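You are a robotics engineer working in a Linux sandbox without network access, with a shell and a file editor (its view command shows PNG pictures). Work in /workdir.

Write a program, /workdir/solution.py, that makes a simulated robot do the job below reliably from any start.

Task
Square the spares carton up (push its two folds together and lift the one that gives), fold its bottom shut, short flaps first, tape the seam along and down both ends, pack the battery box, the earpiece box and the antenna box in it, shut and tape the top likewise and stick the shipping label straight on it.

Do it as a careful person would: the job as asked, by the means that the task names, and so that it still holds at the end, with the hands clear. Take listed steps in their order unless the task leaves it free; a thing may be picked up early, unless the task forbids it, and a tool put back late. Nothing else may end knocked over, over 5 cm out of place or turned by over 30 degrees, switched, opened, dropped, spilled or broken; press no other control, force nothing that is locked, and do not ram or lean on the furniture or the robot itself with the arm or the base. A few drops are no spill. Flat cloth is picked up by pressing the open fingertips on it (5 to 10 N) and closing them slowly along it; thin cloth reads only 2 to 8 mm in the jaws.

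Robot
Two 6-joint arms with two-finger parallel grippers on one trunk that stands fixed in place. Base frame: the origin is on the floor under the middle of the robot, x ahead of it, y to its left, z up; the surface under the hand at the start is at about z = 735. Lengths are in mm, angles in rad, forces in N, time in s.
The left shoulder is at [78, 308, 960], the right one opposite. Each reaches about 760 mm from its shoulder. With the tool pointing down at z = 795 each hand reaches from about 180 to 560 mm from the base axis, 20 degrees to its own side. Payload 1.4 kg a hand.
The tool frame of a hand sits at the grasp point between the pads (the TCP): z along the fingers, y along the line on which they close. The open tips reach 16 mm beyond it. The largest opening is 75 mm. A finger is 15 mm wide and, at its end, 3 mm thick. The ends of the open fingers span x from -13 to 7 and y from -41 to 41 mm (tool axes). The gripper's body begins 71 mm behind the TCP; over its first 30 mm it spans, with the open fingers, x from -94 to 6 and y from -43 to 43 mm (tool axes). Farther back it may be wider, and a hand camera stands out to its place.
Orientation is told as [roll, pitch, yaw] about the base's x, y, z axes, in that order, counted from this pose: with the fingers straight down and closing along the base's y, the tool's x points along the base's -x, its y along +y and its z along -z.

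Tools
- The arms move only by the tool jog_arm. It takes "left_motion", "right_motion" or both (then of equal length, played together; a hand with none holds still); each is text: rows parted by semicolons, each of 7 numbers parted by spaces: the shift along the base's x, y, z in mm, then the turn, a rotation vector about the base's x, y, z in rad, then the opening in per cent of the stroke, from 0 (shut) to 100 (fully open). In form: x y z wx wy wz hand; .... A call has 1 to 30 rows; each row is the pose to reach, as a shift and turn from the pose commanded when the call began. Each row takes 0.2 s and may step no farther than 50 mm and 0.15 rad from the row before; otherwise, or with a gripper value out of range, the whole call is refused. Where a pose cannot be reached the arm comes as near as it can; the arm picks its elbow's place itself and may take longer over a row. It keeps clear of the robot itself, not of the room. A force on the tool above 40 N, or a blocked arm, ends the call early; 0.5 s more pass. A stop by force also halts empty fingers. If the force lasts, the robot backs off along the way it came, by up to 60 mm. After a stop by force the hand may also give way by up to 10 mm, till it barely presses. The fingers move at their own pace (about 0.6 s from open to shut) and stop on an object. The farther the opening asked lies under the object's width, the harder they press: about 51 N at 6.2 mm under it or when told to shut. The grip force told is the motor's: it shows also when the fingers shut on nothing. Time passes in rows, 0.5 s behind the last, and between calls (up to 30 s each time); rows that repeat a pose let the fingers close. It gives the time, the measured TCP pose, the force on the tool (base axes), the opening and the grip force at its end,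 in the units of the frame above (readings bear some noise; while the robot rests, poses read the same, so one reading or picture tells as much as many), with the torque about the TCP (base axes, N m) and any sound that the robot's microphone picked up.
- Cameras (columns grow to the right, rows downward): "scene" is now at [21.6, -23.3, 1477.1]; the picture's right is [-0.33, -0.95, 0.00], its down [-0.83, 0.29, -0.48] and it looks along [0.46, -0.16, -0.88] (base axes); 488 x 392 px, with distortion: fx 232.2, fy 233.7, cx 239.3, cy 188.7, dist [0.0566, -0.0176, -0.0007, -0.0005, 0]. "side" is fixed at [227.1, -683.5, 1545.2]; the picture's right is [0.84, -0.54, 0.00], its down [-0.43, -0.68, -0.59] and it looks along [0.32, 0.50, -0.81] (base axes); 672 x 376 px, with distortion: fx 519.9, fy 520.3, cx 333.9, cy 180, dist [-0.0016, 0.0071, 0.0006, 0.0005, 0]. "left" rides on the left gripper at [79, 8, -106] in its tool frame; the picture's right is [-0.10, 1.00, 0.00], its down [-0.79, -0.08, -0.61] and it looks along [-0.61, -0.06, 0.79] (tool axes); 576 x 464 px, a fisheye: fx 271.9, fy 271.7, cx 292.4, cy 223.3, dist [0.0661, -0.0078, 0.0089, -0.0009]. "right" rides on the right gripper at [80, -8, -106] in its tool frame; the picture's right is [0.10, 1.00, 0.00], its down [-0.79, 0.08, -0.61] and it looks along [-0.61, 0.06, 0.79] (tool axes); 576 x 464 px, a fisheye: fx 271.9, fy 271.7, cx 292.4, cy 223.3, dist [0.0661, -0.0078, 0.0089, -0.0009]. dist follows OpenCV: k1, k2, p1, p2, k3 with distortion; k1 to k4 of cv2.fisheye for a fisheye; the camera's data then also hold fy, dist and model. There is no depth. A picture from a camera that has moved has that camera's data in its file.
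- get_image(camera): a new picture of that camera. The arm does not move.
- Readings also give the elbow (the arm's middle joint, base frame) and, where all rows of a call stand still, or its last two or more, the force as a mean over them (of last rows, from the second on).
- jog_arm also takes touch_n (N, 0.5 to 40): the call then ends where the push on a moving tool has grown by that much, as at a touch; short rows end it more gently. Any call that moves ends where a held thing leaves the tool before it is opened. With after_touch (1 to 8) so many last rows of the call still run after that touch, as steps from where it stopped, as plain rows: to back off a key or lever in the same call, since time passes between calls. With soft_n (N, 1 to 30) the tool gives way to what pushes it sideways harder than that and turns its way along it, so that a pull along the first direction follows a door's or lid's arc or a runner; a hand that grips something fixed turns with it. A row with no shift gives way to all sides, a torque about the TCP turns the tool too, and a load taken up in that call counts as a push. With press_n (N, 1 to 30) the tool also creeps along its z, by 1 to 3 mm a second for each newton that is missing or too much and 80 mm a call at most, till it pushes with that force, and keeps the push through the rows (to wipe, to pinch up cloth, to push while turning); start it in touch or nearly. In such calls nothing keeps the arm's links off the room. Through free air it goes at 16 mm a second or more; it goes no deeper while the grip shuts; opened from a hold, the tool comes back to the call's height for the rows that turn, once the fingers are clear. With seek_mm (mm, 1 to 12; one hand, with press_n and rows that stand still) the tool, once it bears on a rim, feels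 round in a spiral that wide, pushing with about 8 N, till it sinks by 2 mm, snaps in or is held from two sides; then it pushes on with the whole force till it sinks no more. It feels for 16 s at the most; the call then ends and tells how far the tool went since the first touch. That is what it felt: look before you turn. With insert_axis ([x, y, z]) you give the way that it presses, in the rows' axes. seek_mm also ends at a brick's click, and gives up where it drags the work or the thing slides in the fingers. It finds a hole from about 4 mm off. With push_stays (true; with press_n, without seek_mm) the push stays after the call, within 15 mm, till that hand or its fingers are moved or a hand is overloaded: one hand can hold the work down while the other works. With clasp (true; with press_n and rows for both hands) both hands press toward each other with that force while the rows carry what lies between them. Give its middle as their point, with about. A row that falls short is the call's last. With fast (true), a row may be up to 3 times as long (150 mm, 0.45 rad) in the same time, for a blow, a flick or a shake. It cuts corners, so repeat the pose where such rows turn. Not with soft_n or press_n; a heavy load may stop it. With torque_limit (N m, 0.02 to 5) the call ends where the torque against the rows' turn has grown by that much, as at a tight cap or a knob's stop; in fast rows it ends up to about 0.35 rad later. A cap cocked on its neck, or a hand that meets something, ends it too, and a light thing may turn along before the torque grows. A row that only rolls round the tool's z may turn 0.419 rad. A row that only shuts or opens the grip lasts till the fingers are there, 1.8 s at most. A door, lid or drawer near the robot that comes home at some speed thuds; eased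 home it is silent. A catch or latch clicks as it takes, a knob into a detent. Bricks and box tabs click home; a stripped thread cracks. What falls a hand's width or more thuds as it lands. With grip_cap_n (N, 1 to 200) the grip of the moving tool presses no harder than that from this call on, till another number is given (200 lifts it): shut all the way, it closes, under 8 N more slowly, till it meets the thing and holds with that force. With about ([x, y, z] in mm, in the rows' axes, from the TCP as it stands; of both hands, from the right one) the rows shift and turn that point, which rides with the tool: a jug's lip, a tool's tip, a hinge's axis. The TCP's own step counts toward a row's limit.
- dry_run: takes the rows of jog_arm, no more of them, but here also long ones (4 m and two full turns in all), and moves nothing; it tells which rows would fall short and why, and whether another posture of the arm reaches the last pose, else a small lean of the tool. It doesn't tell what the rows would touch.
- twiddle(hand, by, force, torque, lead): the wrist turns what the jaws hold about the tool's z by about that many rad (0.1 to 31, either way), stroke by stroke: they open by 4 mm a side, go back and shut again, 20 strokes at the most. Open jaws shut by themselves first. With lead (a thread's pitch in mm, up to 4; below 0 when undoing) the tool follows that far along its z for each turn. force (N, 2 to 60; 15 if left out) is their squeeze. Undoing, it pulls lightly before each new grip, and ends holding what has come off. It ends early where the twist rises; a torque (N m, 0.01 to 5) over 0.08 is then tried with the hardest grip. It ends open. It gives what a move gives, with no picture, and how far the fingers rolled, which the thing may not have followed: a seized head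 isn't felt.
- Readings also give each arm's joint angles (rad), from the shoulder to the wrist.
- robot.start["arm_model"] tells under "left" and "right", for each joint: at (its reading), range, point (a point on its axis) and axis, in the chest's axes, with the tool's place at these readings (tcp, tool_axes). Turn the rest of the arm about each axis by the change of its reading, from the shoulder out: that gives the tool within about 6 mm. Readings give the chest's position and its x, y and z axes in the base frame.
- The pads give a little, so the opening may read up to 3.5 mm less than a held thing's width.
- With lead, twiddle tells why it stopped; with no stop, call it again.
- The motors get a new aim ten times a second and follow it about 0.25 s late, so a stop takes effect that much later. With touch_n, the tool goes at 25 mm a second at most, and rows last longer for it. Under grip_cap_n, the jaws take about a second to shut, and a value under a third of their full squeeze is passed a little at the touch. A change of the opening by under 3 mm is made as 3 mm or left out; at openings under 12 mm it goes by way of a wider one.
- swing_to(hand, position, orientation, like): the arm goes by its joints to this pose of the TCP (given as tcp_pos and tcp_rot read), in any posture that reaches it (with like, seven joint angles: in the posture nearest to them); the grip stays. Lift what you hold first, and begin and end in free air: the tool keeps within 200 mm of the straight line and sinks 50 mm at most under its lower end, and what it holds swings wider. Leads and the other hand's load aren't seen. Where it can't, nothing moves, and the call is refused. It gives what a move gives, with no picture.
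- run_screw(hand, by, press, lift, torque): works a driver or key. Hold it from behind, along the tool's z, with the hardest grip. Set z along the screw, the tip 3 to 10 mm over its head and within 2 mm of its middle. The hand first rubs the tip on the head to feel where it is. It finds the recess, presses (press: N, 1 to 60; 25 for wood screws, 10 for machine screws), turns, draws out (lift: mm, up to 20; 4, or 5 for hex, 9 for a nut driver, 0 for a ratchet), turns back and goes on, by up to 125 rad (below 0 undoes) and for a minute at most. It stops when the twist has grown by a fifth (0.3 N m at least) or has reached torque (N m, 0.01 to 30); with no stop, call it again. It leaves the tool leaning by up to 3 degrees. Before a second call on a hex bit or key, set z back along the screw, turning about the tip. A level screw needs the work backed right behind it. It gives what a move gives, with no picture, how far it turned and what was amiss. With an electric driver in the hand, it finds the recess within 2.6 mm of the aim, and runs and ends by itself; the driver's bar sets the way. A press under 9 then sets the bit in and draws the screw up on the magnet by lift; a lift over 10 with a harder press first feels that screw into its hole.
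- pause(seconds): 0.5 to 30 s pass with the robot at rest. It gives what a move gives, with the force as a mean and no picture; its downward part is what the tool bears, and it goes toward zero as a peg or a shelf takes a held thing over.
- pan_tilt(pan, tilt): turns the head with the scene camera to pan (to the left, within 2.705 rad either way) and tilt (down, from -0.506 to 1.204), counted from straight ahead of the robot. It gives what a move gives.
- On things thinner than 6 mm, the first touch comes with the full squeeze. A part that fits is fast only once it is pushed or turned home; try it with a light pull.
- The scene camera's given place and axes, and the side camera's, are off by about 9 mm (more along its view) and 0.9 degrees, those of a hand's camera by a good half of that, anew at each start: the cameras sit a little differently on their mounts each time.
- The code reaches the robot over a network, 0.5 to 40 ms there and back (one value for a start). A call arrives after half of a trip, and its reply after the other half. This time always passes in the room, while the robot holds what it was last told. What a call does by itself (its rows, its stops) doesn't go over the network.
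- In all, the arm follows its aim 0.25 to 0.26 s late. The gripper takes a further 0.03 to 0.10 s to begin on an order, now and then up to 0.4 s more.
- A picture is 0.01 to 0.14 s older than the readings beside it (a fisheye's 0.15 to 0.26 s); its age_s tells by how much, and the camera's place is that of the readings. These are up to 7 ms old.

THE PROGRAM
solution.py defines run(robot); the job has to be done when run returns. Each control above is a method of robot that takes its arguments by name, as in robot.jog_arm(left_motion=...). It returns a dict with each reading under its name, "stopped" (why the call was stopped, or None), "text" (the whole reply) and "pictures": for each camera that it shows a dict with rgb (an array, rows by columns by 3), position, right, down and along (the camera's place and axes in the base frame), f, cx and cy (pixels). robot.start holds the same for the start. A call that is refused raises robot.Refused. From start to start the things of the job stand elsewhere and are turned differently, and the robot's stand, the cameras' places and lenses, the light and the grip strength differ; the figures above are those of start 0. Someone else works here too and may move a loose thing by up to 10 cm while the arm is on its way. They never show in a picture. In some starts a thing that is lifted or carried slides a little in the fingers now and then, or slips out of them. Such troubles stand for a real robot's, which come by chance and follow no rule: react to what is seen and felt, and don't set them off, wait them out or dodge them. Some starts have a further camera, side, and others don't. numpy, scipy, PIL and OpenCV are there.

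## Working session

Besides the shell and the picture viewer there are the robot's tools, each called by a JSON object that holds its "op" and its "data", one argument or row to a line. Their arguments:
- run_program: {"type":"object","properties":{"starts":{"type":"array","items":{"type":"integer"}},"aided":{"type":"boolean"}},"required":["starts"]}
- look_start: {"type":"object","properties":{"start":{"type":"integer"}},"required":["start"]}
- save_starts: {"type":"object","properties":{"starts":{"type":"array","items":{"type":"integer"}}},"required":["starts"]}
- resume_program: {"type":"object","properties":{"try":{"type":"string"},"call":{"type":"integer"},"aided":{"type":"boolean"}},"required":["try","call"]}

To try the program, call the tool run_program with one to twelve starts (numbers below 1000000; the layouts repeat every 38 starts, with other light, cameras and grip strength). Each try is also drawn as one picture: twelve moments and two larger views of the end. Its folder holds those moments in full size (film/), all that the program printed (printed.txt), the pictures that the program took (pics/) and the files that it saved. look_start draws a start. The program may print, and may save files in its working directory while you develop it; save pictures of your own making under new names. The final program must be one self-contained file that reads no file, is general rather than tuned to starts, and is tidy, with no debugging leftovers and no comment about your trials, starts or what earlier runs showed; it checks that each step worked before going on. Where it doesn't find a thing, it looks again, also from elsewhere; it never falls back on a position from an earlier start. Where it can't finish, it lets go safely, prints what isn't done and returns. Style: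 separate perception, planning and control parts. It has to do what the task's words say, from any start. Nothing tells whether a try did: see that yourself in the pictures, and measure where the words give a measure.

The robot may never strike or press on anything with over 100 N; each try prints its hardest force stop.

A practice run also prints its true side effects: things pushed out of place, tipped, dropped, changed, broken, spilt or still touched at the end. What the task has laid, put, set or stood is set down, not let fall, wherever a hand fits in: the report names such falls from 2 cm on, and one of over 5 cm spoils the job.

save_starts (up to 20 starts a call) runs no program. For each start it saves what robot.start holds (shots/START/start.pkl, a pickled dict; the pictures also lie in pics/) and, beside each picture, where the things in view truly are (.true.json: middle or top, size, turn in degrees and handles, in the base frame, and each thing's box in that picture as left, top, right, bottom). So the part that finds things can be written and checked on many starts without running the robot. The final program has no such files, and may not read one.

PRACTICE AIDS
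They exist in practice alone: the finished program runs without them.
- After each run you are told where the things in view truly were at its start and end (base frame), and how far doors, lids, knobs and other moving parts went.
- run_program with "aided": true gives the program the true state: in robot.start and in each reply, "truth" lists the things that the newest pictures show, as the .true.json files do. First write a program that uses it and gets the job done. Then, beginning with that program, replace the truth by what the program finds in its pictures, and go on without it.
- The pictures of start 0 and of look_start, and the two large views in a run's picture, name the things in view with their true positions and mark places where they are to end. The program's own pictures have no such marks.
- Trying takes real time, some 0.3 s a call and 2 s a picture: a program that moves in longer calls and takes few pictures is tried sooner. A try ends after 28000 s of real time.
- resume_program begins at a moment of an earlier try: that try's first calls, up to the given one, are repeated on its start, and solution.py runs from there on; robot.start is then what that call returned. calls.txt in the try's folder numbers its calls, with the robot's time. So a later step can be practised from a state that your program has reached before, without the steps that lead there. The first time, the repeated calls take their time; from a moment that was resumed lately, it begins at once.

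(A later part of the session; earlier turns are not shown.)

```bash
cd /workdir && cat src/planning.py | head -c 29000
```

```text
from things import *

# ======================================================================================================================
# Planning: ways for the arms
# ======================================================================================================================

SHUT_HAND = tool_balls(0)
ENOUGH = 0.45                                           # a way with this score needs no bettering
TOWARD_MIDDLE = {'left': 1, 'right': -1}                # along the carton's a


@dataclass(frozen=True)
class Aim:
    """Where a hand is to be, its opening and the force that it is to exert there. What is left out stays."""
    p: np.ndarray = None
    R: np.ndarray = None
    grip: float = None
    push: np.ndarray = None

    def after(self, last):
        return replace(last, **{name: value for name, value in vars(self).items() if value is not None})


def tip_aim(tip, R, grip=None, push=None):
    return Aim(tip - TIP * R[:, 2], R, grip, push)


@dataclass(frozen=True)
class Way:
    """Poses for a hand, one after another, and how well they suit its arm: 1 is roomy, below 0 impossible."""
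    hand: str
    score: float
    p: np.ndarray
    R: np.ndarray

    def aim(self, index, grip=None, push=None):
        return Aim(self.p[index], self.R[index], grip, push)

    def tip(self, index):
        return self.p[index] + TIP * self.R[index][:, 2]

    def balls(self, tool, extra=0.0):
        middles, radii = arm_balls(self.hand, solve(self.hand, self.p, self.R)[0], tool)
        return Balls(middles, radii + extra)


def workable(way, what):
    if way.score <= 0:
        raise Failed(f'the {way.hand} arm has no room to {what}')
    return way


def clearance(hand, joints, tool, obstacles):
    """The least distance from an arm to the obstacles and to the robot itself."""
    middles, radii = arm_balls(hand, joints, tool)
    gaps = [(obstacle.gap(middles) - radii).min(-1) for obstacle in [*obstacles, MAST]]
    gaps.append((PLATFORM.gap(middles[..., 4:, :]) - radii[4:] - 5).min(-1))
    gaps.append((norm(middles[..., :3, None, :] - middles[..., None, 11:, :]) - 40 - radii[11:]).min((-1, -2)))
    gaps.append((norm(middles[..., 9:, :] - ARM_FOOT[hand]) - 60 - radii[9:]).min(-1))
    return np.min(gaps, 0)


def ease(hand, p, R, tool, obstacles):
    """The scores of n ways of m poses each (p: n, m, 3; R: n, m, 3, 3)."""
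    joints, margin = solve(hand, p, R)
    score = np.minimum(margin.min(-1) / 0.4, 1.5)
    score[np.abs(np.diff(joints, axis=1)).max((1, 2), initial=0) > 1.6] = -1
    good = score > 0
    if good.any():
        room = np.minimum(clearance(hand, joints[good], tool, obstacles).min(-1) / 30, 1.5)
        score[good] = np.minimum(score[good], room) + 0.1 * np.maximum(score[good], room) * (room > 0)
    return score


def room_ease(p, R, tool, obstacles):
    """The scores of the same ways by the room that these balls of the tool have, with no regard to the arm."""
    middles = p[..., None, :] + tool[:, :3] @ np.swapaxes(R, -1, -2)
    return np.min([(obstacle.gap(middles) - tool[:, 3]).min((1, 2)) for obstacle in obstacles], 0) / 30


def best_way(hand, p, R, tool, obstacles, limit=np.inf, liking=0.0):
    """The best of n ways. limit caps their scores, and liking is added to them for the choice."""
    R = np.broadcast_to(R, p.shape + (3,))
    scores = np.minimum(ease(hand, p, R, tool, obstacles), limit)
    best = np.argmax(scores + liking * (scores > 0.1))
    return Way(hand, scores[best], p[best], R[best])


def tip_way(hand, tips, R, tool, obstacles, **options):
    return best_way(hand, tips - TIP * R[..., 2], R, tool, obstacles, **options)


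def gliding_way(hand, p, R, obstacles, limit=np.inf):
    """Takes one of n poses at each of m stations (p: m, n, 3), so that the arm has room and the hand turns little."""
    stations, R = np.arange(len(p)), np.broadcast_to(R, p.shape + (3,))
    scores = ease(hand, p.reshape(-1, 1, 3), R.reshape(-1, 1, 3, 3), SHUT_HAND, obstacles).reshape(p.shape[:2])
    scores = np.minimum(scores, limit)
    kept = stations[:, None], np.argsort(-scores)[:, :250]
    scores, p, R = scores[kept], p[kept], R[kept]
    rolls, costs = solve(hand, p, R)[0][..., 5], np.exp(np.minimum(-scores / 0.2, 12))
    total, came_from = costs[0], []
    for i in stations[1:]:
        turning = 3 - R[i - 1].reshape(-1, 9) @ R[i].reshape(-1, 9).T
        options = total[:, None] + 2 * turning + 9 * (np.abs(rolls[i - 1][:, None] - rolls[i]) > 1.5)
        came_from.append(options.argmin(0))
        total = options.min(0) + costs[i]
    picks = [total.argmin()]
    for before in reversed(came_from):
        picks.insert(0, before[picks[0]])
    return Way(hand, scores[stations, picks].min(), p[stations, picks], R[stations, picks])


def route(hand, start, goal, tool, obstacles, margin=25.0):
    """Joint angles along a short way that keeps clear, or None. Near its ends it may be as close as they are."""
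    random, ends = np.random.default_rng(0), np.array([start, goal])
    end_gaps, end_places = clearance(hand, ends, tool, obstacles) - 3, tool_pose(hand, ends)[0]
    low, high = LOWEST + vec(0.1, 0.1, 0.6, 0.1, 0.2, 0.1), HIGHEST - vec(0.1, 0.1, 0.1, 0.1, 0.2, 0.1)

    def rate(ways, steps):
        share = np.linspace(0, 1, steps)[:, None]
        joints = (ways[:, :-1, None] * (1 - share) + ways[:, 1:, None] * share).reshape(len(ways), -1, 6)
        places = tool_pose(hand, joints)[0]
        wanted = np.minimum(margin, (end_gaps + 0.25 * norm(places[..., None, :] - end_places)).min(-1))
        lack = np.maximum(wanted - clearance(hand, joints, tool, obstacles), 0).max(-1)
        return lack, (norm(np.diff(places, axis=1)) + 150 * norm(np.diff(joints, axis=1))).sum(-1) + 300 * lack

    way = np.linspace(start, goal, 5)
    lack = rate(way[None], 12)[0][0]
    if lack == 0:
        return ends
    for spread in (0.5, 0.5, 0.35, 0.25, 0.15, 0.1, 0.06, 0.6, 0.6, 0.4, 0.4, 0.25, 0.15, 0.1, 0.05):
        noise = 0.6 * random.normal(size=(99, 1, 6)) + 0.5 * random.normal(size=(99, 3, 6))
        ways = np.repeat(way[None], 100, 0)
        ways[1:, 1:-1] = np.clip(way[1:-1] + spread * noise * vec(0.6, 0.7, 0.7, 1, 1, 1), low, high)
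        lacks, costs = rate(ways, 8)
        way, lack = ways[costs.argmin()], lacks[costs.argmin()]
        if lack < 2 and spread < 0.07:
            break
    return way if lack < 0.5 * margin else None


def viewing_aims(hand, flat, obstacles, count=10):
    """Poses over the work, as unlike as can be, from which a hand's camera sees the flat carton."""
    random, side = np.random.default_rng(0), TOWARD_MIDDLE[hand]
    R = attitude(*random.uniform((0, -80 - 30 * side, -180), (70, 80 - 30 * side, 180), (6000, 3)).T)
    p = random.uniform((330, -350 + 130 * side, 840), (560, 50 + 130 * side, 1040), (6000, 3)) - TIP * R[..., 2]
    rays = unit(outline(flat.blocks()[0].faces()[5:], 4) - (p + R @ HAND_CAMERA)[:, None]) @ R
    shown = ((rays @ vec(-0.5, 0, 0.87) > 0.66) & (rays @ vec(0.6, 0, 0.8) > 0)).mean(1)
    good = (ease(hand, p[:, None], R[:, None], tool_balls(100), obstacles) > 0.8) * shown
    kept = np.argsort(-good)[:min(150, np.count_nonzero(good))]
    joints, picks = solve(hand, p[kept], R[kept])[0] * vec(2, 2, 2, 1, 1, 0.7), [0]
    while len(picks) < count:
        picks.append(norm(joints[:, None] - joints[picks]).min(1).argmax())
    return [Aim(p[kept[i]], R[kept[i]], 100) for i in sorted(picks, key=lambda i: joints[i, 5])]


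def looking_way(hand, point, outward, obstacles, distance, aside):
    """A pose from which a hand's camera looks over the fingertips, as squarely as can be, at a point of a surface."""
    random = np.random.default_rng(0)
    R = attitude(*random.uniform((0, -180, -180), (75, 180, 180), (6000, 3)).T)
    rays = (R @ unit(random.uniform((-0.35, -aside, 1), (0, aside, 1), (6000, 3)))[..., None])[..., 0]
    p = point - distance * rays - R @ HAND_CAMERA
    return best_way(hand, p[:, None], R[:, None], tool_balls(100), obstacles, -rays @ outward - 0.3)


# ----------------------------------------------------------------------------------------------------------------------
# Moving things on the table

CARRYING = range(3, 11)                                 # the stations of moving_poses that take a thing along
PRESSING = np.array([R for R in attitude(*grid(range(0, 41, 10), range(0, 360, 20), range(0, 360, 30)))
                     if abs(R[2, 0]) < 0.36])           # tool axes with which the fingertips grip on a level surface


def lowered(obstacles, depth):
    """The obstacles, with the table and the flat carton sunk a little so that fingertips may come down to them."""
    return [o.sunk(depth) if isinstance(o, Block) and o.middle[2] < TABLE + 10 else o for o in obstacles]


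def pressing_way(hand, points, obstacles, hover=35):
    """A shut hand comes down on the first point, passes the others and rises."""
    tips = np.vstack([points[0] + hover * EZ, points, points[-1] + hover * EZ])
    return gliding_way(hand, tips[:, None] - TIP * PRESSING[..., 2], PRESSING, lowered(obstacles, 12))


def dragging_ways(thing, goal, points, obstacles, hover=35):
    """Both hands bear on points of a thing (in its own axes) and take it to the goal."""
    ways = {}
    for hand in HANDS:
        passed = np.array([thing.toward(goal, share).world(points[hand]) for share in np.linspace(0, 1, 5)])
        ways[hand] = pressing_way(hand, passed, obstacles, hover)
        obstacles = obstacles + [replace(ways[hand], p=ways[hand].p[1:-1:2], R=ways[hand].R[1:-1:2]).balls(SHUT_HAND, 20)]
    return ways


def flat_dragging_ways(flat, goal, obstacles):
    middle, leftward = vec(Tube.WALL / 2, 0, 11), EY @ flat.toward(goal, 0.5).R
    spread = leftward * min(150, 105 / max(abs(leftward[1]), 0.1))
    return dragging_ways(flat, goal, {'left': middle + spread, 'right': middle - spread}, obstacles)


def shut_dragging_ways(carton, goal, obstacles):
    points = {'left': vec(-85, 45, 4), 'right': vec(70, -45, 4)}
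    return dragging_ways(carton, goal, points, obstacles, 30 + 30 * cos(carton.front))


def moving_poses(thing, goal, points, R, hover, lift=0):
    """For n holds on a thing (in its own axes): over it, on it, the stations CARRYING, down at the goal, and over it."""
    stations = [(0, hover), (0, 0), *product(np.linspace(0, 1, CARRYING.stop - 2), [lift]), (1, 0), (1, hover)]
    stations = [(thing.toward(goal, share), up) for share, up in stations]
    return (np.stack([there.world(points) + up * EZ for there, up in stations], 1),
            np.stack([there.R @ R for there, _ in stations], 1))


def opening_for(box, obstacles):
    """How far the fingers open to take a box: less where something stands close beside it."""
    sides = box.world(grid((-20, 0, 20), box.size[1] * vec(-0.5, 0.5), [30]).T)
    gap = min((obstacle.gap(sides).min() for obstacle in obstacles), default=np.inf)
    return min(100, (box.size[1] + np.clip(gap - 3, 12, 26)) / STROKE)


def box_holding_way(box, p, R, obstacles, liking=0.0):
    """The best of n ways for the left hand that start over a box and on it. The tips may graze its neighbours."""
    opening, obstacles = opening_for(box, obstacles), lowered(obstacles, 14)
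    tool = tool_balls(opening)
    tool[tool[:, 2] > -40, 3] -= 7
    limit = room_ease(p[:, :2], R[:, :2], tool, obstacles)
    return best_way('left', p, R, tool_balls(opening - 45), obstacles, np.minimum(limit, 0.6), liking)


def sliding_way(box, goal, obstacles):
    """The left hand takes a box by its sides and slides it to the goal."""
    along, tilt, lean, turn, roll = grid((-0.25, 0, 0.25), range(-50, 51, 10), (-10, 0, 10), (-14, 0, 14), (0, 180))
    held = rz(turn) @ rx(lean) @ attitude(tilt, 0, roll)
    points = np.outer(along, box.size[0] * EX) + 13 * EZ - TIP * held[..., 2]
    liking = -np.abs([along / 5, tilt / 1000, lean / 60, turn / 120]).sum(0)
    return box_holding_way(box, *moving_poses(box, goal, points, held, 50), obstacles, liking)


def box_dragging_way(box, goal, obstacles):
    """The left fingertips bear on a box's top and take it to the goal."""
    p, R = moving_poses(box, goal, box.size[2] * EZ - TIP * PRESSING[..., 2], PRESSING, 40)
    stations = [0, 1, *CARRYING, -1]
    return best_way('left', p[:, stations], R[:, stations], SHUT_HAND, obstacles, ENOUGH, -PRESSING[:, 2, 2])


def towing_way(carton, goal, obstacles):
    """The left hand pinches the back flap, which stands up, and takes the carton along by it."""
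    along, tilt, lean = grid(range(-100, -39, 15), (45, 55, 65), carton.back * vec(1, 0.5))
    points = np.outer(along, EX) + (HALF_WIDE - 2) * EY + rx(carton.back) @ vec(0, 0, 66)
    return best_way('left', *moving_poses(carton, goal, points, rx(lean) @ attitude(tilt, 0), 45), tool_balls(60),
                    obstacles, liking=lean / 30 - np.abs(along + 70) / 60 - np.abs(tilt - 55) / 30)


# ----------------------------------------------------------------------------------------------------------------------
# Squaring the carton up and standing it on its top flaps

RAISING = (  # the wall's angle, the push between the hands, how far the tip lags under the fold, the hand's lean
    (2, 28, 3, 0), (4, 28, 3, 0), (7, 28, 3, 0), (11, 28, 3, 0), (22, 14, 8, 0), (32, 8, 10, 0), (45, 5, 14, 0.1),
    (60, 3, 18, 0.2), (75, 2, 20, 0.3), (90, 2, 20, 0.3))
TIPPING = (  # the tilt of the carton, that of the pinched flap, the share of the way, the height, the lifting force
    (0, -20, 0, 0, 0), (10, -12, 0.1, 0, 0.5), (25, -8, 0.35, 2, 0.5), (40, -6, 0.6, 5, 0.7), (55, -5, 0.85, 8, 1),
    (65, -4, 1, 8, 1), (65, -3, 1, 0, 0), (73, -2, 1, 0, 0), (81, -1, 1, 0, -0.3), (89, -1, 1, 0, -0.5))


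def backing_aim(tube, out, up, lean=0.7, push=None):
    """The left fingertips at the fold that stays on the table; they slant so as to meet the lower layer."""
    return tip_aim(tube.at(-Tube.HALF_FLOOR - out, 0, up), rz(10) @ frame(lean * tube.a - EZ, -tube.b), 0, push)


def raising_aim(tube, angle, out, lag, lean=0.0, push=None):
    """The right fingertips at the fold that rises; they stand so as to meet the upper layer."""
    tip = tube.at(Tube.HALF_FLOOR + Tube.WALL * cos(angle) + out, 0, 2 + Tube.WALL * sin(angle) - lag)
    fingers = (0.08 - 1.25 * lean) * tube.a + (0.05 + angle / 360) * tube.b - EZ
    return tip_aim(tip, frame(fingers, -tube.b), 0, push)


def overfolding_aim(tube, angle, force=0.0, down=0.0):
    """The right fingertips on the outside of the raised wall."""
    along, outward = cos(angle) * tube.a + sin(angle) * EZ, sin(angle) * tube.a - cos(angle) * EZ
    tip = tube.at(Tube.HALF_FLOOR) + 150 * along + 4 * outward
    return tip_aim(tip, frame(0.3 * tube.b - 0.35 * tube.a - EZ, -tube.b), 0, -force * outward - down * EZ)


def way_through(hand, aims, tool, obstacles):
    return best_way(hand, np.array([[a.p for a in aims]]), np.array([[a.R for a in aims]]), tool, obstacles)


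def squaring_ways(tube, obstacles):
    left = [backing_aim(tube, 25, 60), backing_aim(tube, 25, 2), backing_aim(tube, 3, 3, 1.5)]
    right = [raising_aim(tube, 0, 25, -60), raising_aim(tube, 0, 25, 0), raising_aim(tube, 45, 8, 14, 0.1),
             raising_aim(tube, 90, 10, 20, 0.3), overfolding_aim(tube, 133)]
    return [way_through(hand, aims, SHUT_HAND, lowered(obstacles, 20)) for hand, aims in zip(HANDS, (left, right))]


def squaring_line(tube, obstacles):
    """The tube, shifted so that its middle line lies where the hands have room to push, and the score of that."""
    def score(line):
        return min(ENOUGH, *(way.score for way in squaring_ways(line, obstacles)))

    line = max((tube.shifted(across * tube.b) for across in (0, -10, 10, -20)), key=score)
    return line, score(line)


def tube_nudging_way(tube, obstacles):
    """The fingertips push the near end of the right side, which turns the carton's bottom toward the left hand."""
    return pressing_way('right', tube.world(grid((150, 118, 85), [-100], [40]).T),
                        obstacles + tube.shifted(-62 * tube.a).blocks())


def tipping_frames(tube, goal):
    """For each row of TIPPING, the tube's lower far edge, about which it tips, and its axes."""
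    start, end = tube.at(0, 133), vec(goal.x, goal.y, TABLE) - 89 * goal.b
    return [(start + (end - start) * share + up * EZ, tube.toward(goal, share).R @ rx(-tilt))
            for tilt, _, share, up, _ in TIPPING]


def tipping_way(tube, goal, obstacles):
    """The left hand pinches the upper bottom flap: before it, on it, through TIPPING, and clear above it."""
    along, turn, roll = grid(range(-90, 41, 20), range(-80, 61, 10), (0, 180))
    held = rz(turn) @ frame(EY, -EX) @ rz(roll)
    hinge = np.c_[along, np.full_like(along, -181), np.full_like(along, 176)]
    frames = tipping_frames(tube, goal)
    p = [edge + (hinge + rx(row[1]) @ vec(0, -66, 0)) @ axes.T for (edge, axes), row in zip(frames, TIPPING)]
    R = [axes @ rx(row[1]) @ held for (_, axes), row in zip(frames, TIPPING)]
    on = frames[0][0] + (hinge - 66 * EY) @ tube.R.T
    clear = np.minimum(42 / cos(turn), (along + 140) / np.maximum(-sin(turn), 0.1))[:, None] + 10
    p = np.stack([on - clear * (tube.R @ held)[..., 2] + 8 * EZ, on, *p, p[-1] - clear * R[-1][..., 2] + 10 * EZ], 1)
    R = np.stack([R[0], R[0], *R, R[-1]], 1)
    limit = room_ease(p[:, 1:2], R[:, 1:2], HAND_BALLS, replace(tube, angle=90).blocks()) + 0.3
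    return best_way('left', p, R, tool_balls(10), obstacles, np.minimum(limit, 0.7), -np.abs(along + 20) / 300)


# ----------------------------------------------------------------------------------------------------------------------
# Folding flaps

SHORT_FOLD = vec(0, 0, 12, 25, 38, 52, 67, 76, 84, 95, 110, 128, 143, 156)
ON_TIPS = 7                                             # from this station on, the fingertips bear on the flap
LONG_FOLD = vec(0, 0, 10, 20, 32, 45, 57, 70, 82, 92)


def folding_way(hand, carton, side, angles, turned, choices, obstacles, liking=0.0):
    """Shut fingers lie across a flap's edge from inside and bear it down; then they turn and go on with their tips.

    choices: rows of the place along the crease, the first and last tilt, and the first and last heading from outward.
    """
    middle, axes, _ = carton.crease(side)
    outward, crease = axes[:, 0], axes[:, 1]
    place, tilt0, tilt1, off0, off1 = choices[:, :, None]
    R = attitude(tilt0 + (tilt1 - tilt0) * turned, heading(outward) + off0 + (off1 - off0) * turned)
    along, outside = (ry(-angles) @ EZ) @ axes.T, (ry(-angles) @ EX) @ axes.T
    slant = R[..., 2] @ crease
    over = np.clip((R[..., 2] * outside).sum(-1) / np.sqrt(1 - slant ** 2), 0, 1)[..., None]
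    place = place + 23 * slant[:, :1] / np.sqrt(1 - slant[:, :1] ** 2)
    tips = middle + 2 * EZ + place[..., None] * crease + (FLAP - 23 * np.sqrt(1 - over ** 2)) * along + (23 * over + 6) * outside
    tips[:, 0] += 25 * EZ
    return tip_way(hand, tips, R, SHUT_HAND, obstacles, liking=liking)


def short_folding_way(carton, side, obstacles):
    place, tilt0, tilt1, off, kept = grid((-20, 0, 20), (66, 70), (20, 30), range(-20, 21, 10), (0, 0.5, 1))
    deep = replace(carton, **{other: 130 for other in SHORT_FLAPS if getattr(carton, other) > 45})
    return folding_way('right', carton, side, SHORT_FOLD, np.interp(SHORT_FOLD, (67, 76, 110), (0, 0.66, 1)),
                       np.array([place, tilt0, tilt1, off, off * kept]), obstacles + deep.blocks(without=[side]),
                       tilt0 / 10 + tilt1 / 100 - np.abs(off) / 150)


def long_folding_way(carton, side, obstacles):
    choices = grid((-85, -65, -45, -25), (66, 70, 74, 78), (30, 40, 50), (30, 40, 50, 60), (0, 0.5, 1))
    steep = np.tan(np.radians(choices[1])) * sin(choices[3]) > np.tan(np.radians(58))
    place, tilt0, tilt1, off, kept = choices[:, steep]
    sign = -SIDES[side][1]
    parts = [carton.body().sunk(14)] + ([carton.flap('front')] if side == 'back' else [])
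    return folding_way('left', carton, side, LONG_FOLD, ramp(LONG_FOLD, 50, 90),
                       np.array([sign * place, tilt0, tilt1, sign * (90 - off), sign * (90 - off * kept)]), obstacles + parts)


# ----------------------------------------------------------------------------------------------------------------------
# Taping

ROLLER_RADIUS = 13.0
TAPING = (  # the roller's place along the seam and above the rim, and the gun's lean
    (175, -48, 12), (137, -48, 14), (137, 0, 18), (116, 22, 20), (50, 17, 35), (-30, 17, 38),
    (-85, 17, 42), (-150, 20, 42), (-150, -8, 43), (-150, -48, 44), (-137, -48, 31), (-180, 50, 35))
TAPING_GRASP = attitude(18, 0, 180)                     # tool axes in the gun's axes


def gun_balls(grasp, grip=Gun.GRIP):
    return np.c_[(Gun.BALLS[:, :3] - grip) @ grasp, Gun.BALLS[:, 3]]


def gun_way(gun, obstacles):
    """Over the gun's handle and on it, in the grasp for taping."""
    grip = gun.world(Gun.GRIP)
    return best_way('right', np.array([[grip + 70 * EZ, grip]]), gun.R @ TAPING_GRASP, tool_balls(60),
                    lowered(obstacles, 20))


def gun_moving_way(gun, goal, obstacles):
    """The right hand takes the gun by its handle and carries it low over the table."""
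    tilts, back = grid((20, 28, 36, 44), (0, 25, 50, 80))
    p, R = moving_poses(gun, goal, Gun.GRIP - np.outer(back, EX), attitude(tilts, 0), 55, 25)
    return best_way('right', p, R, tool_balls(60), lowered(obstacles, 20), 0.5, -tilts / 200 - back / 150)


def gun_nudging_way(gun, obstacles):
    """The fingertips push the end of the handle to the left, which turns the gun."""
    pivot = gun.world(Gun.BALANCE)
    beside = gun.world(Gun.HANDLE + vec(-40, -35, -4)) - pivot
    return pressing_way('right', pivot + rz(vec(0, -12, -24)) @ beside, obstacles + gun.blocks()[1:])


def roller_aim(carton, grasp, along, up, lean, across=0.0, push=None):
    """The gun stands on its roller, square to the seam, and leans by its handle toward the left end."""
    axes = carton.R @ np.column_stack([(sin(lean), 0, -cos(lean)), (cos(lean), 0, sin(lean)), -EY])
    return Aim(carton.at(along, across, up) + axes @ (Gun.GRIP - Gun.ROLLER), axes @ grasp, 0, push)


def taping_way(carton, obstacles, stations=TAPING):
    aims = [roller_aim(carton, TAPING_GRASP, *station) for station in stations]
    return way_through('right', aims, tool_balls(30, gun_balls(TAPING_GRASP)), obstacles)


def holding_way(carton, tips, R, grip, stations, obstacles, liking):
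    """The left hand comes down on the carton's top, out of the way of the right arm at these stations."""
    tips = carton.world(tips)[:, None] + vec(70, 35, 0)[:, None] * EZ
    p, R = tips - TIP * R[:, None, :, 2], np.repeat(R[:, None], 3, 1)
    middles, radii = arm_balls('left', solve('left', p[:, -1], R[:, -1])[0], tool_balls(grip))
    radii = radii + np.r_[[25] * 9, [18] * 3, [8] * (len(radii) - 12)]
    other = taping_way(carton, [], stations).balls(tool_balls(30, gun_balls(TAPING_GRASP)))
    limit = np.minimum((other.gap(middles) - radii).min(-1) / 30, room_ease(p, R, HAND_BALLS, [carton.body()])) + 0.5
    return best_way('left', p, R, tool_balls(grip), obstacles, limit, liking)


def seam_holding_way(carton, obstacles):
    """Open fingers hold one long flap each, while the tape is started."""
    along, tilt = grid((-78, -70), (55, 60, 65))
    return holding_way(carton, np.c_[along, 0 * along, 0 * along + 10], carton.R @ attitude(tilt, 0), 100, TAPING[:5],
                       obstacles, -np.abs(tilt - 60) / 20)


def side_holding_way(carton, obstacles):
    """Shut fingers bear on the back of the top, so that the carton stands the roller's push on its left end."""
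    along, tilt, toward = grid((-45, -30, -10, 10, 40), (60, 70, 78), range(-120, -30, 10))
    return holding_way(carton, np.c_[along, 0 * along + 66, 0 * along + 10], attitude(tilt, toward), 0, TAPING[6:],
                       obstacles, -np.abs(along + 30) / 200)


def taping_ways(carton, obstacles):
    return (way(carton, obstacles) for way in (taping_way, seam_holding_way, side_holding_way))


# ----------------------------------------------------------------------------------------------------------------------
# Turning the carton over

TALL_HALF = vec(HALF_LONG, HALF_WIDE, 92.5)             # with one end's flaps folded and the other's straight
CLASP = vec(0, -66, 72.5)                               # from its middle to the line that the fingertips clasp
ROLLING = (  # the roll, the share of the way, the shift along b, the height over the table, the downward push
    (0, 0, 0, 0, 0), (12, 0, 0, 0, 0), (25, 0, 0, 0, 0), (40, 0.2, 0, 3, 0), (56, 0.6, 0, 14, 0), (56, 1, -40, 10, 0),
    (57, 1, -35, 0, 0), (66, 1, -5, 0, 0), (78, 1, 5, 0, 0.5), (90, 1, 0, 0, 1.5), (90, 1, 0, 0, 4), (100, 1, 27, 0, 4),
    (110, 1, 54, 0, 4), (120, 1, 80, 0, 3), (135, 1, 112, 0, 1), (150, 1, 132, 0, 0), (165, 1, 142, 0, 0),
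    (180, 1, 144, 0, 0.5))
ON_SIDE = 9                                             # at this row the carton lies on its side
HAND_CORNERS = np.c_[np.r_[grid((-94, -44, 6), (-43, 43), (-71, -101)).T, vec((99, 0, -106), (79, -25, -100), (79, 25, -100))],
                     np.zeros(15)]


def rolling_blocks(carton, goal):
    """The carton at each row of ROLLING."""
    start, end = carton.at(0, CLASP[1]) * vec(1, 1, 0), goal.at(0, -85) * vec(1, 1, 0)
    blocks = []
    for roll, share, shift, up, _ in ROLLING:
        axes = carton.toward(goal, share).R @ rx(-roll)
        height = TABLE + up + np.abs(axes[2]) @ TALL_HALF
        clasped = start + (end - start) * share + shift * goal.b
        blocks.append(Block((clasped - axes @ CLASP) * vec(1, 1, 0) + height * EZ, axes, TALL_HALF))
    return blocks


def clasping_way(hand, blocks, obstacles):
    """Shut fingers press on an end wall with their flank, which grips, while the carton rolls between them."""
    inward = TOWARD_MIDDLE[hand] * EX
    pitch, reach, roll = grid(range(-90, 91, 6), (0.48, 0.53, 0.58, 0.63), (-20, -10, 0, 10, 20, 160, 170, 180, 190, 200))
    held = rx(pitch) @ attitude(np.degrees(np.arcsin(reach)), heading(inward), roll + 90)
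    held = held[(np.abs(inward @ held)[:, 1] > 0.77) | (held[:, 2, 2] < -0.75)]
    R = np.stack([frame(EZ, block.R[:, 0]) @ held for block in blocks])
    p = np.array([block.middle + block.R @ (CLASP - 126 * inward) for block in blocks])[:, None] - 13 * R[..., 2]
    limit = [2 * room_ease(p[i, :, None], R[i, :, None], HAND_CORNERS, [block]) for i, block in enumerate(blocks)]
    return gliding_way(hand, p, R, lowered(obstacles, 12), np.array(limit))


# ----------------------------------------------------------------------------------------------------------------------
# Packing

GRASP_TILT, GRIP_HEIGHT, FROM_END = 33.0, 11.0, 30.0    # the hold on a box: near its middle, so that it hangs level
HOVER = 1030.0                                          # from this height a box clears the flaps, however it hangs
ENTRY, NEAREST = 62.0, 42.0                             # the fingertips along the carton, with room for the camera
FAR_END = 56.0                                          # beyond this, a box is in the way of the short flaps
INNER_LANE, OUTER_LANE = 22.0, 45.0                     # across the carton


def box_grasps(box, spots, tilt=GRASP_TILT):
    """For each spot of the box, two ways round: the poses over it and on it, as (2 n, 2, 3) and (2 n, 2, 3, 3)."""
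    spots = (spots[:, None] + vec((0, 0, 0), (0, 0, 180))).reshape(-1, 3)
    tips = at_spots(spots, grid([box.size[0] / 2 - FROM_END], [0], GRIP_HEIGHT + vec(70, 0)).T)
    R = np.repeat(attitude(tilt, spots[:, 2])[:, None], 2, 1)
    return tips - TIP * R[..., 2], R


def grasping_way(box, obstacles):
    """The hold for packing, with the hand tilted a little more or less if need be."""
    ways = (box_holding_way(box, *box_grasps(box, box.spot[None], GRASP_TILT + more), obstacles)
            for more in (0, 6, -5, 12))
    return max(ways, key=lambda way: min(way.score, 0.2))


def laying_aims(box, way):
    """Lays a box back where it was taken, in an arc about its near end, so that it lies flat even if it hung."""
    onward = unit(way.R[1][:, 2] * vec(1, 1, 0))
    return [Aim(way.p[1] + (box.size[0] - FROM_END + 10) * ((cos(angle) - 1) * onward + sin(angle) * EZ), way.R[1])
            for angle in range(75, -1, -15)]


def packing_aim(carton, along, across, z, grip=None, push=None):
    """The left fingertips in or over the open carton. The hand tilts to reach high, and leans away from a near wall."""
    lean = 16 * np.sign(across) * ramp(abs(across), INNER_LANE + 9, OUTER_LANE)
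    R = carton.R @ rx(lean) @ attitude(np.interp(z, (800, HOVER), (GRASP_TILT, 56)), 0)
    return tip_aim(carton.at(along, across, z - carton.rim), R, grip, push)


def packing_way(carton, obstacles):
    stations = [(ENTRY, 0, z) for z in (HOVER, 950, 880, 800)] + [(NEAREST, side * OUTER_LANE, 758) for side in (-1, 1)]
    return way_through('left', [packing_aim(carton, *s) for s in stations], tool_balls(60), 
```

```bash
cd /workdir && cat src/planning.py | tail -c +29001
```

```text
lowered(obstacles, 14))


# ----------------------------------------------------------------------------------------------------------------------
# Labelling

LABEL_LANE, LABEL_GRIP = 43.0, -40.0                    # across the carton's top; the fingertips along the label
PEELING = (  # the fingertips along the label and above it, and the change of the hand's tilt
    (-85, 5, 0), (-60, -4, 0), (LABEL_GRIP, -4, 0), (-55, -1, -1), (-80, 4, -4), (-110, 11, -7), (-140, 26, -10),
    (-140, 96, -10))
LAYING = (  # the fingertips along the carton and above its rim, and the hand's tilt
    (-30, 110, 72), (-30, 65, 72), (-33, 50, 72), (-37, 35, 70), (-40, 22, 66), (LABEL_GRIP, 12, 62),
    (LABEL_GRIP, 16, 62), (-62, 21, 62), (-120, 36, 62))


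def labelling_ways(feeder, carton, obstacles):
    """The ways through PEELING and LAYING for one hold on the label, with the jaws closing up and down."""
    ways = []
    for tilt, askew, roll in product((70, 75, 80), (0, -12, 12, -24, 24, -36, 36), (90, -90)):
        along, up, change = np.transpose(PEELING)
        tips = feeder.world(np.c_[along, 0 * along, FEEDER_TOP - TABLE + up])[None]
        R = feeder.R @ attitude(tilt + change, askew, roll)
        peeling = tip_way('left', tips, R, tool_balls(30), obstacles + [carton.body()])
        along, up, tilts = np.transpose(LAYING)
        tips = carton.world(np.c_[along, 0 * along + LABEL_LANE, up])[None]
        laying = tip_way('left', tips, carton.R @ attitude(tilts, askew, roll), SHUT_HAND, obstacles + feeder.blocks())
        liking = min(peeling.score, laying.score, 0.5) - abs(askew) / 200 - (tilt - 70) / 100 + 0.01 * (roll > 0)
        ways.append((liking, peeling, laying))
    return max(ways, key=lambda way: way[0])[1:]


# ======================================================================================================================
# Planning: where on the table each step is done
# ======================================================================================================================


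def choose(candidates, scores):
    """The first candidate whose scores are all good enough, or else the one whose worst score is best."""
    best, best_score = None, -np.inf
    for candidate in candidates:
        score = ENOUGH
        for part in scores(candidate):
            score = min(score, part)
            if score <= best_score:
                break
        else:
            best, best_score = candidate, score
            if score >= ENOUGH:
                break
    return best


def around(thing, xs, ys, yaws, weight=5.0):
    """The thing with these shifts and turns, the least changed first."""
    changes = sorted(product(xs, ys, yaws), key=lambda change: norm(vec(*change) * vec(1, 1, weight)))
    return [replace(thing, x=thing.x + x, y=thing.y + y, yaw=thing.yaw + yaw) for x, y, yaw in changes]


def room(things, blocks):
    """The least gap between these things and the blocks."""
    points = np.concatenate([outline(thing.faces()) for thing in things])
    return min((block.gap(points).min() for block in blocks), default=999.0)


def swept(*stops):
    return [a.toward(b, share) for a, b in zip(stops, stops[1:]) for share in (0.25, 0.5, 0.75, 1)]


class Layout:
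    """The spots for the steps, chosen for the arms' reach and for the things that must stay where they are."""

    def __init__(self, table, fixed, gun, flat):
        self.table, self.fixed, self.home, self.start = table, fixed, gun, flat
        self.back = choose(around(gun, (0, -12, -24), (0, 8, 16), (0, -6, -12, -18), 2), self.back_scores)
        shifts = range(-60, 181, 20), range(-20, 221, 20)
        near = around(Gun(table.x + 170, table.y - 890, 42), *shifts, (-9, -5, 0, 8))
        self.ready = choose(near, self.ready_scores)
        self.aside = choose([self.ready] + around(replace(near[0], yaw=15), *shifts, (-15, 0, 15)), self.aside_scores)
        self.early = fixed + self.aside.blocks()        # what stands about while the carton lies
        usual = Tube(450, min(-110, table.y - 440), -90)
        near = around(usual, range(-45, 121, 15), range(-100, 101, 20), (-10, -5, 0, 10))
        self.flat = choose([flat] * (abs(flat.yaw + 90) < 12) + near, self.flat_scores)
        self.stop = self.next_stop(flat)
        self.fixed = self.early + self.ready.blocks()
        aside = np.clip(table.y - 300, -75, 0)          # where the boxes have little room, the work moves right
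        shifts, turns = (range(-40, 121, 20), range(-120, 61, 15)), (-10, -5, 0, 5)
        self.standing = choose(around(Carton(450, -120 + 0.7 * aside, -57), *shifts, turns), self.standing_scores)
        usual = Carton(430, -115, -60, RIM_UPRIGHT)
        self.packing = choose(around(usual, *shifts, (-12, -6, 0, 6, 12)), self.packing_scores)
        self.rolling, self.taping = Carton(460, -120 + 0.7 * aside, -56).shut(), {}
        for rim in (RIM_BOTTOM_UP, RIM_UPRIGHT):
            usual = Carton(490, -145 + 0.5 * aside, -41, rim)
            near = around(usual, range(-80, 41, 20), range(-100, 61, 20), range(-20, 11, 5))
            self.taping[rim] = choose(near, self.taping_scores)
        self.rolling = choose(around(self.rolling, *shifts, turns), self.rolling_scores)

    @property
    def obstacles(self):
        return self.fixed + self.table.blocks()

    def back_scores(self, gun):
        yield gun_moving_way(gun, gun, self.obstacles).score + 0.15

    def gun_scores(self, gun):
        yield (self.table.inside(gun.at(*Gun.BALANCE)) - 70) / 60
        yield room([self.home.toward(gun, share) for share in (0.5, 1)], self.fixed) / 40
        yield gun_moving_way(gun, gun, self.obstacles).score + 0.1
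        yield gun_moving_way(self.back, gun, self.obstacles).score + 0.35

    def ready_scores(self, gun):
        yield gun_way(gun, self.obstacles).score + 0.05
        yield from self.gun_scores(gun)

    def aside_scores(self, gun):
        yield room([gun], self.start.blocks()) / 40
        yield from self.gun_scores(gun)

    def flat_scores(self, tube):
        yield (self.table.inside(np.array([tube.at(-150), tube.at(320)])).min() - 50) / 60
        yield room([tube, replace(tube, angle=135)], self.early) / 40
        yield squaring_line(tube, self.early + self.table.blocks())[1]
        standing = Carton(max(450, self.table.x + 90), min(-120, tube.y + 30), -57)
        yield tipping_way(tube.shifted((-15, 14)), standing, self.early + self.table.blocks()).score + 0.15

    def carton_scores(self, carton):
        yield (self.table.inside(carton.origin) - 55) / 70
        yield room([carton], self.fixed) / 50

    def short_flap_scores(self, carton):
        yield short_folding_way(replace(carton, right=85, yaw=carton.yaw + 3), 'left', self.obstacles).score + 0.2
        yield short_folding_way(carton, 'right', self.obstacles).score + 0.15

    def standing_scores(self, carton):
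        yield from self.carton_scores(carton)
        yield from self.short_flap_scores(carton)
        yield tipping_way(self.flat, carton, self.obstacles).score + 0.2
        yield towing_way(carton, carton, self.obstacles).score

    def taping_scores(self, carton):
        yield from self.carton_scores(carton)
        yield room([carton], self.home.blocks()) / 50
        yield from (way.score + 0.1 for way in taping_ways(carton, self.obstacles))
        yield towing_way(carton, carton, self.obstacles).score + 0.1
        yield from (long_folding_way(carton, side, self.obstacles).score + 0.15 for side in LONG_FLAPS)

    def packing_scores(self, carton):
        yield from self.carton_scores(carton)
        yield (self.table.inside(carton.at(HALF_LONG, -165)) + 10) / 60
        yield packing_way(carton, self.obstacles).score + 0.1
        yield from self.short_flap_scores(carton)
        blocks = rolling_blocks(Carton(0, 0, 0).put(carton), carton)[5::3]
        yield room(blocks, self.fixed) / 50
        yield from (clasping_way(hand, blocks, self.obstacles).score + 0.2 for hand in HANDS)

    def rolling_scores(self, carton):
        yield from self.carton_scores(carton)
        blocks = rolling_blocks(carton, self.packing)[:6]
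        yield room(blocks, self.fixed) / 50
        yield from (clasping_way(hand, blocks[::2], self.obstacles).score + 0.2 for hand in HANDS)
        ways = shut_dragging_ways(self.taping[RIM_BOTTOM_UP], carton, self.obstacles)
        yield from (way.score + 0.2 for way in ways.values())

    def folding(self, carton, boxes):
        """Where to tow the carton so that the right hand can fold its short flaps."""
        def scores(spot):
            yield from self.carton_scores(spot)
            yield room([spot.body()], boxes) / 20
            yield from self.short_flap_scores(spot)
            yield towing_way(carton, spot, self.obstacles).score + 0.2

        usual = self.standing if carton.rim == RIM_BOTTOM_UP else self.packing
        return choose(around(usual, (-30, -15, 0, 15), (-15, 0, 15, 30), (-4, -8, -12)), scores)

    def filling(self, carton, boxes):
        """Where the carton is to stand so that the left hand can take the first of these boxes and put it in."""
        def hand_scores(spot):
            yield packing_way(spot, self.obstacles).score
            yield grasping_way(boxes[0], others + spot.blocks()).score + 0.3 - min(without_carton, 0.2)

        def scores(spot):
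            yield from self.carton_scores(spot)
            yield room([spot.body()], blocks) / 25
            yield from (score + 0.15 for score in hand_scores(spot))
            yield towing_way(carton, spot, self.obstacles).score + 0.3

        blocks = [box.blocks()[0] for box in boxes]
        others = self.obstacles + blocks[1:]
        without_carton = grasping_way(boxes[0], others).score
        if min(hand_scores(carton)) > 0.15:
            return carton
        return choose(around(self.packing, range(-75, 46, 15), range(-75, 76, 15), (-8, 0, 8, 16), 3), scores)

    def suits(self, flat):
        """Whether the flat carton lies near enough to its spot."""
        return flat.near(self.flat, 10, 4) or flat.near(self.flat, 20, 6) and min(self.flat_scores(flat)) > 0.25

    def suits_taping(self, carton):
        spot = self.taping[carton.rim]
        score = min(way.score for way in taping_ways(carton, self.obstacles))
        return carton.near(spot, 20, 6) or carton.near(spot, 35, 9) and score > 0.15

    def next_stop(self, flat):
        """Where to drag the flat carton next: to its spot, or half way if it would turn far or brush something."""
        def scores(stop):
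            yield (self.table.inside(stop.at(Tube.WALL / 2)) - 60) / 60
            yield (room(swept(flat, stop, self.flat), self.early) + 10) / 40

        if abs(wrapped(flat.yaw - self.flat.yaw)) < 45 and room(swept(flat, self.flat), self.early) > 0:
            return self.flat
        return choose(around(flat.toward(self.flat, 0.5), range(-120, 41, 20), range(-60, 91, 30), [0]), scores)

    def keep_out(self, flat):
        """The room that the carton and the left fingers take up low over the table, all through the job."""
        spots = [self.standing, self.taping[RIM_BOTTOM_UP], self.rolling, self.packing, self.taping[RIM_UPRIGHT]]
        cartons = [carton.body() for carton in [self.standing] + swept(*spots)]
        tubes = [tube.blocks()[0] for tube in swept(self.start, self.stop, self.flat)]
        flat, extra = (flat, 0) if self.suits(flat) else (self.flat, 6)
        leaning = [flat.block((-50, 0, 20), (100, Tube.HALF_DEEP, 20))]
        fingers = [squaring_ways(squaring_line(flat, self.early)[0], [])[0].balls(SHUT_HAND, extra),
                   self.packing.block((-135, 45, -80), (20, 40, 20))]
        return cartons + tubes + leaning + fingers + rolling_blocks(self.rolling, self.packing)[::2]


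def box_gaps(box, spots, obstacles):
    """The least gap between the box and the obstacles, for each of its spots (x, y, yaw)."""
    rim = box.local(outline(box.faces()[4:], 5))
    return np.min([obstacle.gap(at_spots(spots, rim)).min(-1) for obstacle in obstacles], 0)


def pair_gaps(box, spots, other, other_spots):
    """The gap between two boxes, for each pair of their spots."""
    rim = at_spots(spots, box.local(outline(box.faces()[4:5], 4))) - at_spots(other_spots, ZERO[None])
    return beyond((rim @ rz(other_spots[..., 2]))[..., :2], other.size[:2] / 2).min(-1)


def parking_ways(box, keep_out, obstacles, layout):
    """The best ways for a box, with their costs: to a spot out of the way, on the table, within reach and not far."""
    moves = grid(range(-360, 301, 15), range(-120, 301, 15), range(-60, 91, 30)).T
    middles = box.origin + moves * vec(1, 1, 0)
    inside, free = layout.table.inside(middles), np.all([part.gap(middles + 10 * EZ) > 5 for part in keep_out], 0)
    moves, inside = (values[(inside > 28) & free | ~moves.any(-1)] for values in (moves, inside))
    ways, moved = box.spot + moves[:, None] * np.linspace(0.15, 1, 6)[:, None], moves.any(-1)
    gaps, later = box_gaps(box, ways[:, -1], keep_out), lowered(layout.obstacles, 14) + layout.packing.blocks()
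    grasp = ease('left', *box_grasps(box, ways[:, -1]), tool_balls(opening_for(box, [])), later).reshape(-1, 2).max(-1)
    lacks = (np.maximum(14 + 12 * moved - gaps, 0) + 5 * np.maximum(10 - gaps, 0)
             + 100 * np.maximum(0.15 + 0.2 * moved - grasp, 0) + 25 * (grasp < 0.05)
             + moved * (np.maximum(8 - box_gaps(box, ways, obstacles).min(-1), 0) + 0.3 * np.maximum(45 - inside, 0)))
    costs = norm(moves * vec(1, 1, 1.5)) + 100 * moved + 20 * lacks
    best = np.argsort(costs)[:150]
    return ways[best], costs[best]


def parking_moves(boxes, keep_out, obstacles, layout):
    """The boxes that have to be slid aside, each with its goal, in an order that keeps them off one another."""
    ways, costs = zip(*(parking_ways(box, keep_out, obstacles, layout) for box in boxes))
    moved = [(way[:, -1] != box.spot).any(-1) for box, way in zip(boxes, ways)]

    def spread(values, *axes):
        return np.expand_dims(values.T if axes[0] > axes[-1] else values, tuple(set(range(len(boxes))) - set(axes)))

    def hindrance(i, j):
        """For box i moving before box j."""
        first = pair_gaps(boxes[i], ways[i], boxes[j], boxes[j].spot).min(-1)
        second = pair_gaps(boxes[j], ways[j], boxes[i], ways[i][:, None, -1:])
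        wanted, gaps = 22 + 10 * (moved[i][:, None] | moved[j]), second[..., -1]
        lacks = 2 * (np.maximum(8 - first, 0)[:, None] + np.maximum(8 - second.min(-1), 0) + np.maximum(18 - gaps, 0))
        return spread(20 * (lacks + np.maximum(wanted - gaps, 0)), i, j)

    numbers = range(len(boxes))
    hindrances = {pair: hindrance(*pair) for pair in permutations(numbers, 2)}
    alone = sum(spread(costs[i], i) for i in numbers)
    totals = {order: alone + sum(map(hindrances.get, combinations(order, 2))) for order in permutations(numbers)}
    order = min(totals, key=lambda order: totals[order].min())
    picks = np.unravel_index(totals[order].argmin(), alone.shape)
    return [(boxes[i], Box(*ways[i][picks[i], -1], boxes[i].name)) for i in order if moved[i][picks[i]]]
```

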